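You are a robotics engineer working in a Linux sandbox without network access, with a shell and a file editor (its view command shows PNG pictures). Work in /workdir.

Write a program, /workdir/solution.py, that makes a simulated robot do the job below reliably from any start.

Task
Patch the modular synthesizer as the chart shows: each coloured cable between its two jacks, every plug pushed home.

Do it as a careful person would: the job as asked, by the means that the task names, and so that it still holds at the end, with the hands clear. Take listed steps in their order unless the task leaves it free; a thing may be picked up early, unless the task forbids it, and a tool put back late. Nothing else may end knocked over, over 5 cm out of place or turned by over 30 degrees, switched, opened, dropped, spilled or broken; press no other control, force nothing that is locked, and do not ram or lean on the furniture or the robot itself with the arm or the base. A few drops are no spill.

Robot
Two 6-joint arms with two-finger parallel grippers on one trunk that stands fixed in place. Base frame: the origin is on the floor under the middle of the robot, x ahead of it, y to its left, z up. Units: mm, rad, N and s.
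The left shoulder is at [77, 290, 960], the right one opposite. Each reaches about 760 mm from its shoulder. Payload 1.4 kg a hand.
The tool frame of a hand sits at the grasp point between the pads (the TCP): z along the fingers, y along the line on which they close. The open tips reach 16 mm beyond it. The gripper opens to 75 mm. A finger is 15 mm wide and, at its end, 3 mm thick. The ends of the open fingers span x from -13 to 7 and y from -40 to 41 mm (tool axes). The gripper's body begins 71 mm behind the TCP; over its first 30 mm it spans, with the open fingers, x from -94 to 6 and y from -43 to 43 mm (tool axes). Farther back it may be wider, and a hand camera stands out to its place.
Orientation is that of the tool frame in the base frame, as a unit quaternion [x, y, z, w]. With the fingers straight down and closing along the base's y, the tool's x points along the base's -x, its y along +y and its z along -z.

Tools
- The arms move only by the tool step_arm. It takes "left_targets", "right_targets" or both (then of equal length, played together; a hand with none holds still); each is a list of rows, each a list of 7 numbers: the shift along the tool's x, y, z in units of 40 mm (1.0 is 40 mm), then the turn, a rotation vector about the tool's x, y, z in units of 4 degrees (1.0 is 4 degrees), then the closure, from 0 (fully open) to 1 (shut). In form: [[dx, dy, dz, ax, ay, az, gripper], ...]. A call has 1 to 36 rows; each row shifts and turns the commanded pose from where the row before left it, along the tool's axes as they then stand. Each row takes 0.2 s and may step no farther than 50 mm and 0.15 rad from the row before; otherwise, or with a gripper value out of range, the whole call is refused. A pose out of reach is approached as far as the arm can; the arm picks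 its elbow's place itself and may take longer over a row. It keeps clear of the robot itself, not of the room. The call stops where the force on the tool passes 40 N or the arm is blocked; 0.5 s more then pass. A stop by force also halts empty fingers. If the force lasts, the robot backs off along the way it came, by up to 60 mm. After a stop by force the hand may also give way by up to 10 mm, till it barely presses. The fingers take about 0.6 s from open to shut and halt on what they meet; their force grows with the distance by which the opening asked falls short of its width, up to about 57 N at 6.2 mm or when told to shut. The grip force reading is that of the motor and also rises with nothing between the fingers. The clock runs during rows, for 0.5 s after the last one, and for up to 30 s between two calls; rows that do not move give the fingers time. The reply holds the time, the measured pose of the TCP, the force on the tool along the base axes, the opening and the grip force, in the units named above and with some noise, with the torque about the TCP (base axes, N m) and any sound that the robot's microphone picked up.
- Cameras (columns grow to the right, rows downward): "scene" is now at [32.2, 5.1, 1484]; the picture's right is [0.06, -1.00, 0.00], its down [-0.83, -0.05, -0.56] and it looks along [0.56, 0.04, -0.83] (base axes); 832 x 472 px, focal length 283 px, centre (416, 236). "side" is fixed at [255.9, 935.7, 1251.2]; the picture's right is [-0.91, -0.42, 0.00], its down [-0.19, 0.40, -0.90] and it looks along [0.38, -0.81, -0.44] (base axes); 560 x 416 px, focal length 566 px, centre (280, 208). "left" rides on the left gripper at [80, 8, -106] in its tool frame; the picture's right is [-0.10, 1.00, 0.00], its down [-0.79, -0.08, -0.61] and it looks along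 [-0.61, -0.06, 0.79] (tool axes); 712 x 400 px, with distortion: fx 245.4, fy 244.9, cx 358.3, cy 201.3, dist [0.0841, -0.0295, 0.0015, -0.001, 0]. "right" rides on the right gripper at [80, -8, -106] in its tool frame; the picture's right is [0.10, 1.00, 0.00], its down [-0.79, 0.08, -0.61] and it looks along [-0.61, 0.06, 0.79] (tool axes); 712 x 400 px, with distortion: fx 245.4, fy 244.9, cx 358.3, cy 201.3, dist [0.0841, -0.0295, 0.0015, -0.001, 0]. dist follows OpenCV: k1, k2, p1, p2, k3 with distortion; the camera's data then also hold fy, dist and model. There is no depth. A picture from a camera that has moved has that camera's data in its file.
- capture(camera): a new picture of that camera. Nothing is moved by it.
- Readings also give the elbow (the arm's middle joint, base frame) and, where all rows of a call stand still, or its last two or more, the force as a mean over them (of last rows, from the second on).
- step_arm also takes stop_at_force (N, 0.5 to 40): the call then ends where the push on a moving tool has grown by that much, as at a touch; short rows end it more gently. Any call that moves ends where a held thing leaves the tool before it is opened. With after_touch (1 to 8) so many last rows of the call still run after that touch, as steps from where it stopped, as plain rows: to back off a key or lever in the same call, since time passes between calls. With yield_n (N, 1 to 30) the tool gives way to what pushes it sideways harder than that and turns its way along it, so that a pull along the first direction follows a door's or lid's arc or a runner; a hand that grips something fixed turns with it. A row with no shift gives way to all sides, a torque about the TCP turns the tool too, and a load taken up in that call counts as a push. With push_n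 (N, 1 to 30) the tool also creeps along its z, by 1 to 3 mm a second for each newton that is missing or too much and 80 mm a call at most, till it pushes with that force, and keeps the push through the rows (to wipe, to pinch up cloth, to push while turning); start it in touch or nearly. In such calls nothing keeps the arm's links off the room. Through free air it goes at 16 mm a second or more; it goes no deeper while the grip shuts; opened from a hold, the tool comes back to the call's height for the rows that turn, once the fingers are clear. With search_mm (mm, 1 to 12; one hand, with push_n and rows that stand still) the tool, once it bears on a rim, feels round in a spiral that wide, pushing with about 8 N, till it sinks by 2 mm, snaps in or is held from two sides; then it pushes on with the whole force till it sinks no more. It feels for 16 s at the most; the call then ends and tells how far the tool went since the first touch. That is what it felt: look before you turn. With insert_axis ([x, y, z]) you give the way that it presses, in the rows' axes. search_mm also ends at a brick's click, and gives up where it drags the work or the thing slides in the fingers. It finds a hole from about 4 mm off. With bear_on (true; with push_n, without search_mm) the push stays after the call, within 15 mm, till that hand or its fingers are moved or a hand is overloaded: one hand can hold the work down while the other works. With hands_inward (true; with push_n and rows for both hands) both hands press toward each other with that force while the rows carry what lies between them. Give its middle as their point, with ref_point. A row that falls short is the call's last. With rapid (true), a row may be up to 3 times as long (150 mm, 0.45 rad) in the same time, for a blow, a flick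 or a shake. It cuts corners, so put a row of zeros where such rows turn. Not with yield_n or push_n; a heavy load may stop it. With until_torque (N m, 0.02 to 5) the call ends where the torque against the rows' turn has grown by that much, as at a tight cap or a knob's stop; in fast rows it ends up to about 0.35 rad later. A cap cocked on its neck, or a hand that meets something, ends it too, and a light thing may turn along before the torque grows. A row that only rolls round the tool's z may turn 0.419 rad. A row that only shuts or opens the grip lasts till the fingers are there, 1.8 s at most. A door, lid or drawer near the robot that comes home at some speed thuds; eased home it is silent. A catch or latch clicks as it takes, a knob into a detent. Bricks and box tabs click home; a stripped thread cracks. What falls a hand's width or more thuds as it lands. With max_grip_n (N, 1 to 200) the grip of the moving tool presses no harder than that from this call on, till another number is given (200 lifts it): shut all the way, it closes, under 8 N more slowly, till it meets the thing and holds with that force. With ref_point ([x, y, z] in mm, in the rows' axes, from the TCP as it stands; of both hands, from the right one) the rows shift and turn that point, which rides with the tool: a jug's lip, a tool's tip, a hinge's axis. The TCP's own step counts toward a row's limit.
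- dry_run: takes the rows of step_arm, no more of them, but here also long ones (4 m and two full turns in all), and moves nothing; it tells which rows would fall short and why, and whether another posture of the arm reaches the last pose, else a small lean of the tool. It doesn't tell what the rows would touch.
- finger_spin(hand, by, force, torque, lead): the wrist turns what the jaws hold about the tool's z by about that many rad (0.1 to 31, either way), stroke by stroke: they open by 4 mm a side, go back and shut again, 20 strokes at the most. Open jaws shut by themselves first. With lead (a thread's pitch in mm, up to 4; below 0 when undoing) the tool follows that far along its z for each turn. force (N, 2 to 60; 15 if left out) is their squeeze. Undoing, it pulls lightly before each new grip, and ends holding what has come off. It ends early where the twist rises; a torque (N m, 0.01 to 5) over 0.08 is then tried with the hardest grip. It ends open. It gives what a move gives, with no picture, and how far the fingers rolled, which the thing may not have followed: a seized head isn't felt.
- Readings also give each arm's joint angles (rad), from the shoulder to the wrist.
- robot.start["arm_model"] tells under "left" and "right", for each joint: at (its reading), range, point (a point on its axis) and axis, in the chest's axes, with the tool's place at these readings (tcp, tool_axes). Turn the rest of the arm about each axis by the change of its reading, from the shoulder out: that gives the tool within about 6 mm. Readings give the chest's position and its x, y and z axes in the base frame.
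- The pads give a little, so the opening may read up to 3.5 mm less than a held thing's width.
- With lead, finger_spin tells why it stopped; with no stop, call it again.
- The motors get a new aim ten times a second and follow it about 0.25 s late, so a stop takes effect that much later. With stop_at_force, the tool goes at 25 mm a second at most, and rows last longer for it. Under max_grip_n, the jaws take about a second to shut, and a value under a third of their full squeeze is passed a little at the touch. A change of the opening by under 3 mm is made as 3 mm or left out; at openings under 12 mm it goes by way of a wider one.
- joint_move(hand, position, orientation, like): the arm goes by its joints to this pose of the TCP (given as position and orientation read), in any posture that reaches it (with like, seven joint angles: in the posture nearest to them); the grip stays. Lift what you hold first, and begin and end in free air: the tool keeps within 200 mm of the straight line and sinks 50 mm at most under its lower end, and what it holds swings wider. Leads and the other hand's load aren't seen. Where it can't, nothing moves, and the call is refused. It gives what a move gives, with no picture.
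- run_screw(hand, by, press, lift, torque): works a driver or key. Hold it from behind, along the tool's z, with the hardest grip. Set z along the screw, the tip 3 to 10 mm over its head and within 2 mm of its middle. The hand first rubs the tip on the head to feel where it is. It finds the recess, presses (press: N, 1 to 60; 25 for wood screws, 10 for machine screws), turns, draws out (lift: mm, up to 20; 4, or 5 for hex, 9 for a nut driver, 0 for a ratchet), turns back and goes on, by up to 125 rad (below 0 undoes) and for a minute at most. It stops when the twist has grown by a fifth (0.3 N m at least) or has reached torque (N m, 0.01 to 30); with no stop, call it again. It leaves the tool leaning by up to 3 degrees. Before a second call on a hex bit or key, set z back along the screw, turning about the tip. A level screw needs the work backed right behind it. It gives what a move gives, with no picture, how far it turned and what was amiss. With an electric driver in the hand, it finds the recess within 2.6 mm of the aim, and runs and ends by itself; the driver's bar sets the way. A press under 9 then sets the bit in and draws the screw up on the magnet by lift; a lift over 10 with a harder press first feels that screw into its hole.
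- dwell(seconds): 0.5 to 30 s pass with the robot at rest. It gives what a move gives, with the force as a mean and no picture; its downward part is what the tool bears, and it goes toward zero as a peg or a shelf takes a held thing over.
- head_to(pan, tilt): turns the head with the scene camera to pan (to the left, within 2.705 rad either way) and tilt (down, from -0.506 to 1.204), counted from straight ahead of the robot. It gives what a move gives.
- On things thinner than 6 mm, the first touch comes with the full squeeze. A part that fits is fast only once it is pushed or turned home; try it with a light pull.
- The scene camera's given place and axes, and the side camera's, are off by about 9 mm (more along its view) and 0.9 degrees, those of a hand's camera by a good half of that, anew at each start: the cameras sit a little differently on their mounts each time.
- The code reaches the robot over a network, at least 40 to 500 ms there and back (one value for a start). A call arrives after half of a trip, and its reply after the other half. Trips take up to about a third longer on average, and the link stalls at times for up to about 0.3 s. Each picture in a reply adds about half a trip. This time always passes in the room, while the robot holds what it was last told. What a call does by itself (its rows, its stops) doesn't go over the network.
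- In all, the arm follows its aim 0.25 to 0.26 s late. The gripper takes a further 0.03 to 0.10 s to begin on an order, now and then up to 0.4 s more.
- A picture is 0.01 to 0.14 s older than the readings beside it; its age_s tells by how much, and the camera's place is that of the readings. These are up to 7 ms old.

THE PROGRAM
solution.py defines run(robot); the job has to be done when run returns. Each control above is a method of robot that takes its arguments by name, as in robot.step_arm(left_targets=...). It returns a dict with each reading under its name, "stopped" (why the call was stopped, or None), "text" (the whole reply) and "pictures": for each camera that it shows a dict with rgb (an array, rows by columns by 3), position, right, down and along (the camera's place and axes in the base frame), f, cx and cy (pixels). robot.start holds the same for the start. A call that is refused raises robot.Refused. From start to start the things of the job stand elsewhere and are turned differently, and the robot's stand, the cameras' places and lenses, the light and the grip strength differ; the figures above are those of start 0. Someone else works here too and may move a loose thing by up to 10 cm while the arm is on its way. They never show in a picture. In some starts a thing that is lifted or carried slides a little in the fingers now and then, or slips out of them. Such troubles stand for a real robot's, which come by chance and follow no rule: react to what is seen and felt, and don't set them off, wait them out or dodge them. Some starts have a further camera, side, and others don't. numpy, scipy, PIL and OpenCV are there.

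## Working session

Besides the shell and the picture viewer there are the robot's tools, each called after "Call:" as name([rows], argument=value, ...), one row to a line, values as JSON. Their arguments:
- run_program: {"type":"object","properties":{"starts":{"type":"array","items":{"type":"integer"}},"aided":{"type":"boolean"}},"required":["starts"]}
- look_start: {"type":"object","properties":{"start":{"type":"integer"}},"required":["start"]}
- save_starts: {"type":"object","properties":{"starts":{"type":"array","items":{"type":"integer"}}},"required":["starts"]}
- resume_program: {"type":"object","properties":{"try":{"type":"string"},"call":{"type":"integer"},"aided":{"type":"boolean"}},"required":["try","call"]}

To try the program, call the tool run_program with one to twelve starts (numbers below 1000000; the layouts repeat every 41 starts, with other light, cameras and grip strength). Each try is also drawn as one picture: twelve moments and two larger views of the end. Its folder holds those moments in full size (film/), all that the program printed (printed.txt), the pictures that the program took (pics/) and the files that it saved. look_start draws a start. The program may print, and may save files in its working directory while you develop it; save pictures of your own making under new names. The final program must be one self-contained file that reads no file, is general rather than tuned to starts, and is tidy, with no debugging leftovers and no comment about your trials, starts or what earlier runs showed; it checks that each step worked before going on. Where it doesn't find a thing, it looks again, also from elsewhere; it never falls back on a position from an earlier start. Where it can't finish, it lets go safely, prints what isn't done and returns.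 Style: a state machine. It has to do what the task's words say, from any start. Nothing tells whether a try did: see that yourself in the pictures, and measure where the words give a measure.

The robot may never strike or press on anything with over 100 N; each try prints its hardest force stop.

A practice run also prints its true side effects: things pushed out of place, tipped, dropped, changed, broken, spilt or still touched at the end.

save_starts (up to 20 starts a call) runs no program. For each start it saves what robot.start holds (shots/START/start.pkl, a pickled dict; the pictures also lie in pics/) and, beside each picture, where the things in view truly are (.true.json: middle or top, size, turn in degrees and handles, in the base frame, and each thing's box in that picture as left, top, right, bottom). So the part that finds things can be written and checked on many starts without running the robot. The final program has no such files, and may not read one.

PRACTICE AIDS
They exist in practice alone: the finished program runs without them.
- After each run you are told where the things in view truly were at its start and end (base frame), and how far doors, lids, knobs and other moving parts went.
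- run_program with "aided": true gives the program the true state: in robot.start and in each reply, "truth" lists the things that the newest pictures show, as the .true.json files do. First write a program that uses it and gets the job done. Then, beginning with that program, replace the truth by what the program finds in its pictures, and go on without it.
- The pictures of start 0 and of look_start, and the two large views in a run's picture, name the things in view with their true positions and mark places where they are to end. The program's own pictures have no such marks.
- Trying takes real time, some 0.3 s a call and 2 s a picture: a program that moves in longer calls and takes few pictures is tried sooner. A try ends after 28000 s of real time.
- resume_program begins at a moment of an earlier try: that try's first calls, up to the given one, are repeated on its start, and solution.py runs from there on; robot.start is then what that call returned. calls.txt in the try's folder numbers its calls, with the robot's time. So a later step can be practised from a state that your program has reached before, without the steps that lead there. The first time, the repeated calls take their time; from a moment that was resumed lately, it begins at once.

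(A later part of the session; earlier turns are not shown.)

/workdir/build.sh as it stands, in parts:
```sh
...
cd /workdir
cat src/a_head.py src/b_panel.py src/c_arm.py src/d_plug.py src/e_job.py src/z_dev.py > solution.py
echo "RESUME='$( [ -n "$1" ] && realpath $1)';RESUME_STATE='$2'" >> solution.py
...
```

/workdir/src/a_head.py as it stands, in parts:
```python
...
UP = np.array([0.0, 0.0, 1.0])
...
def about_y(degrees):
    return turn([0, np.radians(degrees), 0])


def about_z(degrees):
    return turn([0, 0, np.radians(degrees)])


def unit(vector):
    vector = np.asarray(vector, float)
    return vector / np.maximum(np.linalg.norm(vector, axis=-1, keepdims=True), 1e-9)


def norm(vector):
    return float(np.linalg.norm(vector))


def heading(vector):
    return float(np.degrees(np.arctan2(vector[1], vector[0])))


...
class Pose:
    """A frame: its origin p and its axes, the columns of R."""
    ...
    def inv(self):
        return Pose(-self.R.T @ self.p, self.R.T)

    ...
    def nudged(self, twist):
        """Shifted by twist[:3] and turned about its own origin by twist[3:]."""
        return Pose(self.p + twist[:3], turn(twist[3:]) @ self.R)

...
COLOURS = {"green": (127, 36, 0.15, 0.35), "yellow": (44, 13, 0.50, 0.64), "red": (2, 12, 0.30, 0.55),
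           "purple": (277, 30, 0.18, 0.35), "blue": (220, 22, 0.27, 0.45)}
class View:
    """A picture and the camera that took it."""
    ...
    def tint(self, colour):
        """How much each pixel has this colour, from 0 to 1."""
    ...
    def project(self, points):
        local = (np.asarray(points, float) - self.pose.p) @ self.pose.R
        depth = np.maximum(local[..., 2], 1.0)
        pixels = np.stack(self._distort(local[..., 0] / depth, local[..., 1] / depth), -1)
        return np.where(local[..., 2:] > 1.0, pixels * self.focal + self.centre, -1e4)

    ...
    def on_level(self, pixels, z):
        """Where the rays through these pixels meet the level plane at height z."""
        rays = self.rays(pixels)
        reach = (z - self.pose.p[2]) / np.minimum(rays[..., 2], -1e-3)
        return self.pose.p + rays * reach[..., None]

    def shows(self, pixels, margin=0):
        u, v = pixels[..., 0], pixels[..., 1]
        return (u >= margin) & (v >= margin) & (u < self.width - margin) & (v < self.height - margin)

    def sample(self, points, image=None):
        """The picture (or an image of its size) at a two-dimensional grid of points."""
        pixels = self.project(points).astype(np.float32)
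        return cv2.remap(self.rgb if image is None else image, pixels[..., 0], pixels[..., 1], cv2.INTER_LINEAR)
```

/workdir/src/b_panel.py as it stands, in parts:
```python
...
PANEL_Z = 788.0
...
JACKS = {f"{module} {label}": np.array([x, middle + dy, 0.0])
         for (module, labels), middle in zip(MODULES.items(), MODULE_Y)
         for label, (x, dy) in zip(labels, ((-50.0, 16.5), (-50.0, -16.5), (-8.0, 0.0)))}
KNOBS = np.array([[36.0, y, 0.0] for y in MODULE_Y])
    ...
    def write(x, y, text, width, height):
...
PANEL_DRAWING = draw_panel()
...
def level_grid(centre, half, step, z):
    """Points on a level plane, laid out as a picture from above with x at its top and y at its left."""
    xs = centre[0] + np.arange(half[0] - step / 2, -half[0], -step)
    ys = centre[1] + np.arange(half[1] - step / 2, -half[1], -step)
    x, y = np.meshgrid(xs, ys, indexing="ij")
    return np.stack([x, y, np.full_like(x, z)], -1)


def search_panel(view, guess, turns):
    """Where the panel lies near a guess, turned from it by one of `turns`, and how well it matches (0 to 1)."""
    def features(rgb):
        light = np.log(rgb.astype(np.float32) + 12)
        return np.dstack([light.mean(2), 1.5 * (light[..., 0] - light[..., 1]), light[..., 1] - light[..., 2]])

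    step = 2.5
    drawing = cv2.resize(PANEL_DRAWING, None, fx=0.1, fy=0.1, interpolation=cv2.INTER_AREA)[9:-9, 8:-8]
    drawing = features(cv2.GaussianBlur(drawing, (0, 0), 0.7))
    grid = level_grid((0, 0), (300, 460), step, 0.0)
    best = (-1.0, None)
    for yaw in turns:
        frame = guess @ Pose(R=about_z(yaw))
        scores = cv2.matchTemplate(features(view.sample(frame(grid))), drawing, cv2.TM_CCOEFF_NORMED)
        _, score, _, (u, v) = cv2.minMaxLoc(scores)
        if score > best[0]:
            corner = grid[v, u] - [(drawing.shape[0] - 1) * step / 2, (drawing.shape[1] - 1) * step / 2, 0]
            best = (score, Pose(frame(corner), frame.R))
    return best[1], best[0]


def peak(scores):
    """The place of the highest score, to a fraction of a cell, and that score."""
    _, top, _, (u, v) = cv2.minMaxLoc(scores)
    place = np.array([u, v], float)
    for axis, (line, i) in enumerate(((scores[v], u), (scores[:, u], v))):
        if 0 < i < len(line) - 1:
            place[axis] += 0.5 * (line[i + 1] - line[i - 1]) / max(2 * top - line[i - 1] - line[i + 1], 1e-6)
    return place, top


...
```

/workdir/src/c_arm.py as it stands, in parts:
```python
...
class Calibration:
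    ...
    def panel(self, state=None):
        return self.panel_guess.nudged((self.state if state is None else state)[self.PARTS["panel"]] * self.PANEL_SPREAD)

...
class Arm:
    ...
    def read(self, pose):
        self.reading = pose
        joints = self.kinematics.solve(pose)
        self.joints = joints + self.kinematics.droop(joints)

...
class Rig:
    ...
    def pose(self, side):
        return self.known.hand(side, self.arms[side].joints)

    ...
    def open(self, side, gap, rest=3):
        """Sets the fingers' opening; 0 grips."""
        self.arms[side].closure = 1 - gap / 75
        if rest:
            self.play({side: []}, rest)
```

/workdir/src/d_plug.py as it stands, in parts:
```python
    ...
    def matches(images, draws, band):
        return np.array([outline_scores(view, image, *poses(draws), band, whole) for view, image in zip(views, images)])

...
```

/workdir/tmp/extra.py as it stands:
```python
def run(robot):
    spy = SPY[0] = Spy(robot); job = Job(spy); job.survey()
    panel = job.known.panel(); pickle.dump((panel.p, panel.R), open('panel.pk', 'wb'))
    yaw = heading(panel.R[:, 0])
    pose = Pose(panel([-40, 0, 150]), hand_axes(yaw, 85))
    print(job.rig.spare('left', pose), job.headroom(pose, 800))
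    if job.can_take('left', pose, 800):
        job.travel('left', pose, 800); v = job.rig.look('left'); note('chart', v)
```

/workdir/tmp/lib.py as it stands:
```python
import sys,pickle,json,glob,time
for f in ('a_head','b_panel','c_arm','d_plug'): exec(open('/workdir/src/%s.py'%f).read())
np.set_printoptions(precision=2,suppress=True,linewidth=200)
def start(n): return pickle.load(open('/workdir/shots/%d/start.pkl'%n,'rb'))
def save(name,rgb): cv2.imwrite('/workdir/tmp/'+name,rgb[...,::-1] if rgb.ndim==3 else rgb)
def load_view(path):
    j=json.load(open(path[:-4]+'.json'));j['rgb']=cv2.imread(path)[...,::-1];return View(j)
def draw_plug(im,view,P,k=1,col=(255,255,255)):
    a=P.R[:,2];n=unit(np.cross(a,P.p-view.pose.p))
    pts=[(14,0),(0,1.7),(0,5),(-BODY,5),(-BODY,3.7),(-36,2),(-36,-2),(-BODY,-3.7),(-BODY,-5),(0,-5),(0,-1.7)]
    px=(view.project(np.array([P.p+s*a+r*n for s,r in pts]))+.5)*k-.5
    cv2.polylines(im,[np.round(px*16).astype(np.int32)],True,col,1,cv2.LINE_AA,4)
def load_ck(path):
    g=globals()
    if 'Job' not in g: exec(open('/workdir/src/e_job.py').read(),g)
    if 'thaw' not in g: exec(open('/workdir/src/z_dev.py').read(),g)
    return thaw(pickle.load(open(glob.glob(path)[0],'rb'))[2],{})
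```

View /workdir/tmp/a.png

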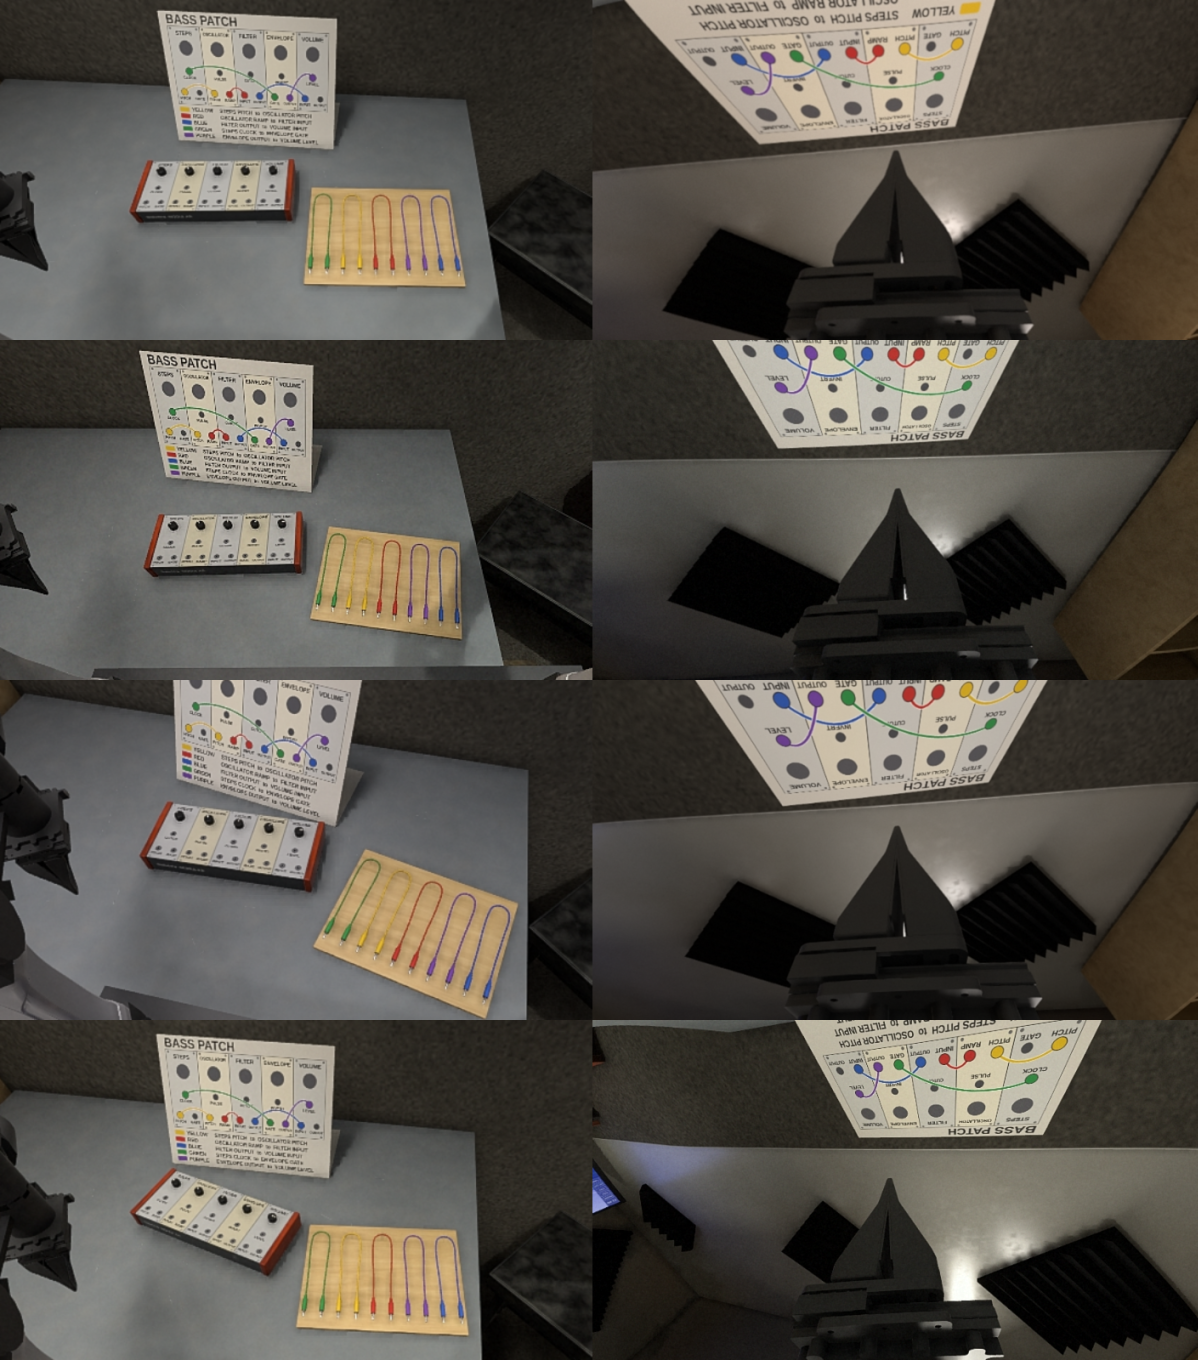

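```bash
cd /workdir && rm tmp/extra.py && cat > tmp/c2.py <<'E'
exec(open('/workdir/tmp/lib.py').read())
Q=[];V=[];PN=[]
for d in sorted(glob.glob('runs/022_*')):
    v=load_view(d+'/p_002_scene.png');P=Pose(*pickle.load(open(d+'/panel.pk','rb')))
    big=cv2.resize(v.rgb,None,fx=3,fy=3,interpolation=cv2.INTER_CUBIC);g=big.min(2)
    c=(v.project(P([220,0,100]))*3).astype(int)
    t=np.percentile(g[max(c[1]-60,0):c[1]+60,c[0]-100:c[0]+100],70)*0.8
    m=(g>t).astype(np.uint8)
    cs=[k for k in cv2.findContours(m,cv2.RETR_EXTERNAL,cv2.CHAIN_APPROX_NONE)[0] if cv2.pointPolygonTest(cv2.convexHull(k),(int(c[0]),int(c[1])),False)>0]
    if not cs: continue
    q=cv2.approxPolyDP(cv2.convexHull(cs[0]),20,True)[:,0]
    if len(q)!=4 or q[:,1].min()<3: print(d,'skip',len(q));continue
    q=(q+.5)/3-.5;q=q[np.argsort(q[:,1])];q=np.r_[q[:2][np.argsort(q[:2,0])],q[2:][np.argsort(q[2:,0])]]
    def frame(x): return Pose([x[0],x[1],741],about_z(x[2])@about_y(-x[3]))
    f=lambda x:(v.project(frame(x)([[x[5],x[4]/2,0],[x[5],-x[4]/2,0],[0,x[4]/2,0],[0,-x[4]/2,0]]))-q).ravel()
    r=least_squares(f,[650,300,0,65,400,300]);print(d,r.x,'res %.2f'%np.abs(r.fun).max(),'rel',P.inv()(frame(r.x).p),heading(P.R[:,0]).__round__())
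    V.append(v.sample(frame(r.x)(level_grid((.5,0),(.5,.5),1/600,0.)*[r.x[5],r.x[4],1])))
m=np.median(V,0).astype(np.uint8);save('a.png',cv2.resize(m,(1200,900),interpolation=cv2.INTER_CUBIC))
E
python3 tmp/c2.py
```

```text
runs/022_start1 [689.17 308.59   6.18  60.2  421.7  300.92] res 0.18 rel [163.71  79.24 -47.  ] -16
runs/022_start11 [800.06 297.8   -2.23  60.03 440.83 313.92] res 0.07 rel [181.27 -68.2  -47.  ] 4
runs/022_start14 skip 4
runs/022_start17 [752.   270.34  -0.16  60.42 422.58 301.08] res 0.20 rel [196.86 -13.45 -47.  ] 2
runs/022_start2 [668.14 398.24   7.41  59.7  428.65 305.33] res 0.27 rel [212.51  -2.71 -47.  ] 2
runs/022_start23 skip 5
runs/022_start26 [715.88 259.15   0.23  60.97 429.1  306.67] res 0.17 rel [202.87 -33.38 -47.  ] 2
runs/022_start29 [775.53 252.92  -3.72  59.45 425.23 304.18] res 0.09 rel [213.67 -41.26 -47.  ] 4
runs/022_start32 [753.82 310.86  -9.22  60.73 445.14 315.77] res 0.16 rel [227.59   6.97 -47.  ] 2
runs/022_start37 [733.43 368.82   1.36  59.07 407.03 290.76] res 0.45 rel [182.15  36.83 -47.  ] -16
runs/022_start5 [751.66 316.56   5.21  60.53 413.65 298.27] res 0.30 rel [203.06 112.33 -47.  ] -20
runs/022_start7 [668.06 380.13   9.3   59.34 427.64 304.11] res 0.33 rel [189.63 -33.23 -47.  ] 10
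```

View /workdir/tmp/a.png

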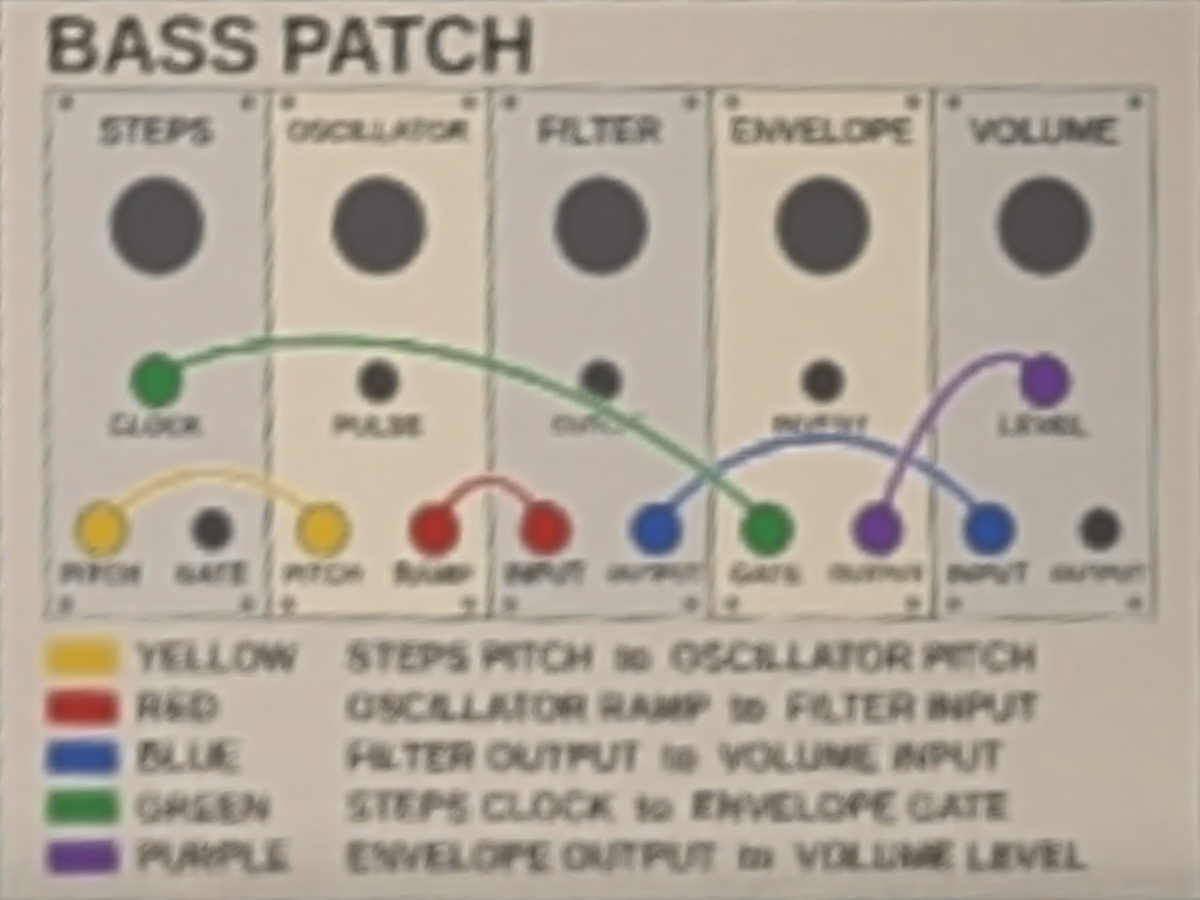

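```bash
cd /workdir && python3 - <<'E'
s=open('src/b_panel.py').read()
a=s.index('def search_panel');b=s.index('def peak')
s=s[:a]+'''def best_match(view, image, drawing, frames, half, step):
    """Slides a drawing over the planes of these frames, within `half` of their origins.
    Returns the frame in whose middle it best matches the view's image, and that match (0 to 1)."""
    grid, best = level_grid((0, 0), half, step, 0.0), (None, -1.0)
    for frame in frames:
        (u, v), score = peak(cv2.matchTemplate(view.sample(frame(grid), image), drawing, cv2.TM_CCOEFF_NORMED))
        if score > best[1]:
            middle = grid[0, 0] - step * np.array([v + (drawing.shape[0] - 1) / 2, u + (drawing.shape[1] - 1) / 2, 0])
            best = (Pose(frame(middle), frame.R), score)
    return best


def search_panel(view, guess, turns):
    """Where the panel lies near a guess, turned from it by one of `turns`, and how well it matches."""
    def features(rgb):
        light = np.log(rgb.astype(np.float32) + 12)
        return np.dstack([light.mean(2), 1.5 * (light[..., 0] - light[..., 1]), light[..., 1] - light[..., 2]])

    drawing = cv2.resize(PANEL_DRAWING, None, fx=0.1, fy=0.1, interpolation=cv2.INTER_AREA)[9:-9, 8:-8]
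    return best_match(view, features(view.rgb), features(cv2.GaussianBlur(drawing, (0, 0), 0.7)),
                      [guess @ Pose(R=about_z(yaw)) for yaw in turns], (300, 460), 2.5)


'''+s[b:]
s=s.rstrip('\n')+'''


# ---------------------------------------------------------------- the chart
# Chart frame: as the panel's, for the enlarged drawing of the panel on the leaning sheet.

CHART_SCALE, CHART_LEAN, CHART_Z = 1.176, 60.0, 899.0


def read_chart(view, panel):
    """The pose of the chart behind the panel and the two jacks of each colour on it; None if that is not clear."""
    def leaning(place, yaw):
        return Pose(place, about_z(yaw) @ about_y(-CHART_LEAN))

    def spots(places, radius):
        return np.linalg.norm(sheet[:, :, None] - CHART_SCALE * places, axis=3).min(axis=2) - radius

    sheet, jacks = level_grid((0, 0), (90, 201), 3.0, 0.0), np.array(list(JACKS.values()))
    drawing = np.float32(np.clip(np.minimum(spots(KNOBS, 16), spots(jacks, 8)) / 5 + 0.5, 0, 1))
    whiteness = np.float32(view.rgb.min(axis=2))
    frames = [leaning([panel.p[0] + behind, panel.p[1], CHART_Z], yaw)
              for behind in range(180, 400, 30) for yaw in range(-30, 31, 5)]
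    chart, _ = best_match(view, whiteness, drawing, frames, (210, 450), 3.0)
    sight = unit(chart.p - view.pose.p)
    frames = [leaning(chart.p + far * sight, heading(chart.R[:, 0]) + yaw) for far in range(-24, 25, 6) for yaw in range(-4, 5)]
    chart, score = best_match(view, whiteness, drawing, frames, (102, 213), 3.0)
    discs = chart(CHART_SCALE * jacks[:, None] + level_grid((0, 0), (4, 4), 2.0, 0.0).reshape(-1, 3))
    patch = {}
    for colour in COLOURS:
        tints = view.sample(discs, view.tint(colour)).mean(axis=1)
        order = np.argsort(-tints)
        if tints[order[1]] > tints[order[2]] + 0.3:
            patch[colour] = [list(JACKS)[i] for i in order[:2]]
    log("chart", score, len(patch))
    if score < 0.5 or len(patch) < len(COLOURS) or not view.shows(view.project(discs)).all():
        return None
    return Pose(view.on_level(view.project(chart.p), CHART_Z), chart.R), patch
'''
open('src/b_panel.py','w').write(s)
E
cat > tmp/c3.py <<'E'
exec(open('/workdir/tmp/lib.py').read())
def log(*a): print(*a,end=' ')
want=None
for d in sorted(glob.glob('runs/022_*')):
    v=load_view(d+'/p_002_scene.png');t=time.time();P,s=search_panel(v,Pose([500,270,PANEL_Z]),np.arange(-60,61,2));t1=time.time()
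    r=read_chart(v,P)
    if r is None: print(d,None);continue
    pp={k:sorted(j) for k,j in r[1].items()};want=want or pp
    m=min(np.sort(v.sample(r[0](CHART_SCALE*np.array(list(JACKS.values()))[:,None]),v.tint(c))[:,0])[-2] for c in COLOURS)
    print(d[5:],P.p,'%.2f'%s,r[0].p-[91,0,0],'%.0f'%heading(r[0].R[:,0]),pp==want,'%.1f %.1f'%(t1-t,time.time()-t1))
print(want)
ok=0
for n in range(40):
    v=View(start(n)['pictures']['scene']);P,s=search_panel(v,Pose([500,270,PANEL_Z]),np.arange(-60,61,2))
    log=lambda *a:None
    r=read_chart(v,P);print(n,'%.2f'%s,None if r is None else {k:sorted(j) for k,j in r[1].items()}==want,end=' | ')
E
python3 tmp/c3.py
```

```text
chart 0.8224844932556152 5 022_start1 [511.19 278.03 788.  ] 0.90 [690.23 318.42 899.  ] 7 True 1.0 0.9
chart 0.7827602028846741 5 022_start11 [612.99 352.74 788.  ] 0.57 [815.51 297.14 899.  ] -2 True 1.0 0.9
chart 0.28402179479599 5 runs/022_start14 None
chart 0.8323213458061218 5 022_start17 [555.51 276.18 788.  ] 0.90 [753.17 270.05 899.  ] 0 True 1.1 0.9
chart 0.7529091238975525 5 022_start2 [456.86 393.43 788.  ] 0.79 [673.57 410.67 899.  ] 7 True 1.0 0.9
chart 0.7307345867156982 5 022_start23 [560.01 371.46 788.  ] 0.68 [726.44 376.21 899.  ] -10 True 1.1 0.9
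chart 0.7417667508125305 5 022_start26 [512.06 285.7  788.  ] 0.84 [722.01 261.72 899.  ] 0 True 1.0 0.9
chart 0.8252512216567993 5 022_start29 [560.69 278.63 788.  ] 0.89 [778.71 247.5  899.  ] -4 True 0.9 0.8
chart 0.692659318447113 5 022_start32 [526.36 295.39 788.  ] 0.52 [769.39 300.19 899.  ] -9 True 0.9 0.8
chart 0.7862001657485962 5 022_start37 [548.78 383.49 788.  ] 0.70 [723.84 366.92 899.  ] 1 True 0.9 0.8
chart 0.7719639539718628 5 022_start5 [522.08 281.72 788.  ] 0.83 [749.51 325.34 899.  ] 5 True 0.9 0.8
chart 0.8166646361351013 5 022_start7 [475.14 379.85 788.  ] 0.87 [670.59 395.17 899.  ] 10 True 0.9 0.8
{'green': ['ENVELOPE GATE', 'STEPS CLOCK'], 'yellow': ['OSCILLATOR PITCH', 'STEPS PITCH'], 'red': ['FILTER INPUT', 'OSCILLATOR RAMP'], 'purple': ['ENVELOPE OUTPUT', 'VOLUME LEVEL'], 'blue': ['FILTER OUTPUT', 'VOLUME INPUT']}
0 0.31 None | 1 0.46 None | 2 0.33 None | 3 0.45 None | 4 0.32 None | 5 0.31 None | 6 0.30 None | 7 0.36 None | 8 0.37 None | 9 0.33 None | 10 0.36 None | 11 0.36 None | 12 0.35 None | 13 0.36 None | 14 0.34 None | 15 0.33 None | 16 0.42 None | 17 0.32 None | 18 0.31 None | 19 0.37 None | 20 0.34 None | 21 0.37 None | 22 0.35 None | 23 0.43 None | 24 0.30 None | 25 0.31 None | 26 0.34 None | 27 0.26 None | 28 0.34 None | 29 0.34 None | 30 0.35 None | 31 0.28 None | 32 0.37 None | 33 0.31 None | 34 0.41 None | 35 0.28 None | 36 0.48 None | 37 0.30 None | 38 0.27 None | 39 0.28 None | 
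```

```bash
cd /workdir && ls runs/022_start1 runs/022_start1/film | head -40; cat runs/022_start1/calls.txt; grep -h "heard\|left the tool" -r runs/*/printed.txt | sed 's/.*\[/[/' | cut -c1-260 | sort | uniq -c | sort -rn | head
```

```text
runs/022_start1:
calls.txt
film
film.png
p_002_scene.json
p_002_scene.png
p_004_left.json
p_004_left.png
panel.pk
pics
printed.txt
solution.py
v_004_chart.pk

runs/022_start1/film:
00_0s.png
01_0s.png
02_3s.png
03_3s.png
04_3s.png
05_3s.png
06_9s.png
07_9s.png
08_9s.png
09_9s.png
10_9s.png
11_9s.png
1 2.8 s step_arm
2 2.9 s capture
3 8.6 s step_arm
4 8.6 s capture
      2 ['heard: snap', "stopped in row 13 (left hand): the force on the tool changed by as much as was asked; the commanded pose now lies on the row's line, as far along as the tool got"]
      2 ['heard: snap', "stopped in row 12 (left hand): the force on the tool changed by as much as was asked; the commanded pose now lies on the row's line, as far along as the tool got"]
      2 ['heard: pop']
      1 [-2.3, -1.8, -14.0]', 'heard: snap', 'stopped in row 10 (left hand): it sank and bears again, or is held from two sides; the commanded pose is now the measured one']
      1 [-0.2, 0.0, -8.0]', 'heard: snap', 'stopped in row 10 (left hand): it sank and bears again, or is held from two sides; the commanded pose is now the measured one']
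      1 [-0.1, 0.0, -7.1]', 'heard: snap', 'stopped in row 10 (left hand): it sank and bears again, or is held from two sides; the commanded pose is now the measured one']
      1 ['stopped in row 3 (right hand): the held thing left the tool; the commanded pose is now the measured one']
      1 ['stopped in row 1 (right hand): the held thing left the tool; the commanded pose is now the measured one']
      1 ['heard: thud', 'stopped in row 3 (right hand): the held thing left the tool; the commanded pose is now the measured one']
      1 ['heard: snap', "stopped in row 11 (left hand): the force on the tool changed by as much as was asked; the commanded pose now lies on the row's line, as far along as the tool got"]
```

```bash
cd /workdir && python3 - <<'E'
s=open('src/b_panel.py').read()
a=s.index('def best_match');b=s.index('def peak')
s=s[:a]+'''def best_match(view, image, drawing, frames, half, step):
    """Slides a drawing over the planes of these frames, within `half` of their origins.
    Returns the frame in whose middle it best matches the view's image, and that match (0 to 1)."""
    grid, best = level_grid((0, 0), half, step, 0.0), (None, -1.0)
    for frame in frames:
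        (u, v), score = peak(cv2.matchTemplate(view.sample(frame(grid), image), drawing, cv2.TM_CCOEFF_NORMED))
        if score > best[1]:
            middle = grid[0, 0] - step * np.array([v + (drawing.shape[0] - 1) / 2, u + (drawing.shape[1] - 1) / 2, 0])
            best = (Pose(frame(middle), frame.R), score)
    return best


def find_drawing(view, image, drawing, frames, half, step):
    """As best_match, but then also tries the best frame slightly turned, nearer and farther."""
    frame, _ = best_match(view, image, drawing, frames, half, step)
    sight = frame.p - view.pose.p
    frames = [frame.nudged(np.r_[far * sight, np.radians(yaw) * UP])
              for far in np.linspace(-0.05, 0.05, 11) for yaw in range(-3, 4)]
    return best_match(view, image, drawing, frames, step * (np.array(drawing.shape[:2]) / 2 + 4), step)


def search_panel(view, guess, turns):
    """Where the panel lies near a guess, turned from it by about one of `turns`; None if it is not seen."""
    def features(rgb):
        light = np.log(rgb.astype(np.float32) + 12)
        return np.dstack([light.mean(2), 1.5 * (light[..., 0] - light[..., 1]), light[..., 1] - light[..., 2]])

    drawing = cv2.resize(PANEL_DRAWING, None, fx=0.1, fy=0.1, interpolation=cv2.INTER_AREA)[9:-9, 8:-8]
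    panel, score = find_drawing(view, features(view.rgb), features(cv2.GaussianBlur(drawing, (0, 0), 0.7)),
                                [guess @ Pose(R=about_z(yaw)) for yaw in turns], (300, 460), 2.5)
    log("panel", score, panel.p, heading(panel.R[:, 0]))  #D
    return Pose(view.on_level(view.project(panel.p), PANEL_Z), panel.R) if score > 0.55 else None


'''+s[b:]
a=s.index('    chart, _ = best_match');b=s.index('    discs = chart')
s=s[:a]+'    chart, score = find_drawing(view, whiteness, drawing, frames, (210, 450), 3.0)\n'+s[b:]
s=s.replace('log("chart", score, len(patch))','log("chart", score, len(patch))  #D')
open('src/b_panel.py','w').write(s)
E
cat > tmp/c3.py <<'E'
exec(open('/workdir/tmp/lib.py').read())
def log(*a): print(a[0],'%.2f'%a[1],end=' ')
for d in sorted(glob.glob('runs/022_*')):
    v=load_view(d+'/p_002_scene.png');t=time.time();P=search_panel(v,Pose([500,270,PANEL_Z]),np.arange(-60,61,3));t1=time.time()
    r=read_chart(v,P)
    print(d[5:],P.p,heading(P.R[:,0]).__round__(),r and r[0].p-[91,0,0],'%.1f %.1f'%(t1-t,time.time()-t1))
for n in range(0,40,2):
    v=View(start(n)['pictures']['scene']);P=search_panel(v,Pose([500,270,PANEL_Z]),np.arange(-60,61,3))
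print()
for n in range(40):
    v=View(start(n)['pictures']['scene']);T=json.load(open('shots/%d/pics/000_scene.true.json'%n))['things']
    p=np.array([t['centre'] for t in T if t['name']=='red mini plug'][0])
    w=lambda q:np.median((lambda c:(c[...,0]-c[...,2])/(c.sum(-1)+10))(np.float32(v.sample(level_grid(q,(20,20),4,749.)))))
    print('%.2f/%.2f'%(w(p),w(p-[110,0,0])),end=' ')
E
python3 tmp/c3.py
```

```text
panel 0.92 chart 0.82 022_start1 [511.43 277.99 788.  ] -15 [690.23 318.42 899.  ] 0.9 0.9
panel 0.88 chart 0.78 022_start11 [610.29 351.46 788.  ] 4 [815.51 297.13 899.  ] 1.0 0.9
panel 0.92 chart 0.28 022_start14 [541.94 296.41 788.  ] -9 None 0.9 0.9
panel 0.92 chart 0.83 022_start17 [554.8  276.25 788.  ] 1 [753.21 270.06 899.  ] 1.0 0.9
panel 0.90 chart 0.75 022_start2 [457.31 393.13 788.  ] 3 [673.6  410.68 899.  ] 1.0 0.9
panel 0.89 chart 0.73 022_start23 [558.92 371.19 788.  ] 2 [726.44 376.22 899.  ] 1.0 0.9
panel 0.89 chart 0.74 022_start26 [511.69 285.65 788.  ] 1 [722.09 261.74 899.  ] 1.0 0.9
panel 0.91 chart 0.82 022_start29 [560.68 278.49 788.  ] 4 [778.72 247.5  899.  ] 0.8 0.9
panel 0.83 chart 0.69 022_start32 [523.88 293.84 788.  ] 1 [769.33 300.17 899.  ] 1.0 0.9
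panel 0.89 chart 0.78 022_start37 [549.11 385.28 788.  ] -15 [723.8  366.91 899.  ] 0.8 0.9
panel 0.89 chart 0.77 022_start5 [521.95 282.26 788.  ] -21 [749.54 325.35 899.  ] 0.9 0.7
panel 0.92 chart 0.82 022_start7 [475.41 379.8  788.  ] 10 [670.58 395.17 899.  ] 0.7 0.7
panel 0.31 panel 0.36 panel 0.33 panel 0.30 panel 0.37 panel 0.36 panel 0.37 panel 0.36 panel 0.48 panel 0.31 panel 0.37 panel 0.41 panel 0.33 panel 0.35 panel 0.37 panel 0.36 panel 0.39 panel 0.41 panel 0.53 panel 0.29 
0.16/-0.02 0.19/0.01 0.19/0.01 0.14/-0.03 0.20/0.02 0.18/0.01 0.18/-0.00 0.20/-0.01 0.14/-0.05 0.18/-0.01 0.20/0.02 0.18/-0.00 0.17/-0.02 0.18/0.01 0.16/-0.02 0.20/0.03 0.22/0.03 0.18/-0.01 0.19/0.00 0.21/0.02 0.20/0.02 0.22/0.04 0.21/0.03 0.17/-0.01 0.18/0.00 0.19/0.01 0.20/0.02 0.16/-0.04 0.18/-0.00 0.21/0.03 0.19/0.01 0.21/0.03 0.19/0.00 0.17/-0.01 0.19/-0.01 0.17/-0.02 0.23/0.05 0.20/0.01 0.19/0.02 0.20/0.02 
```

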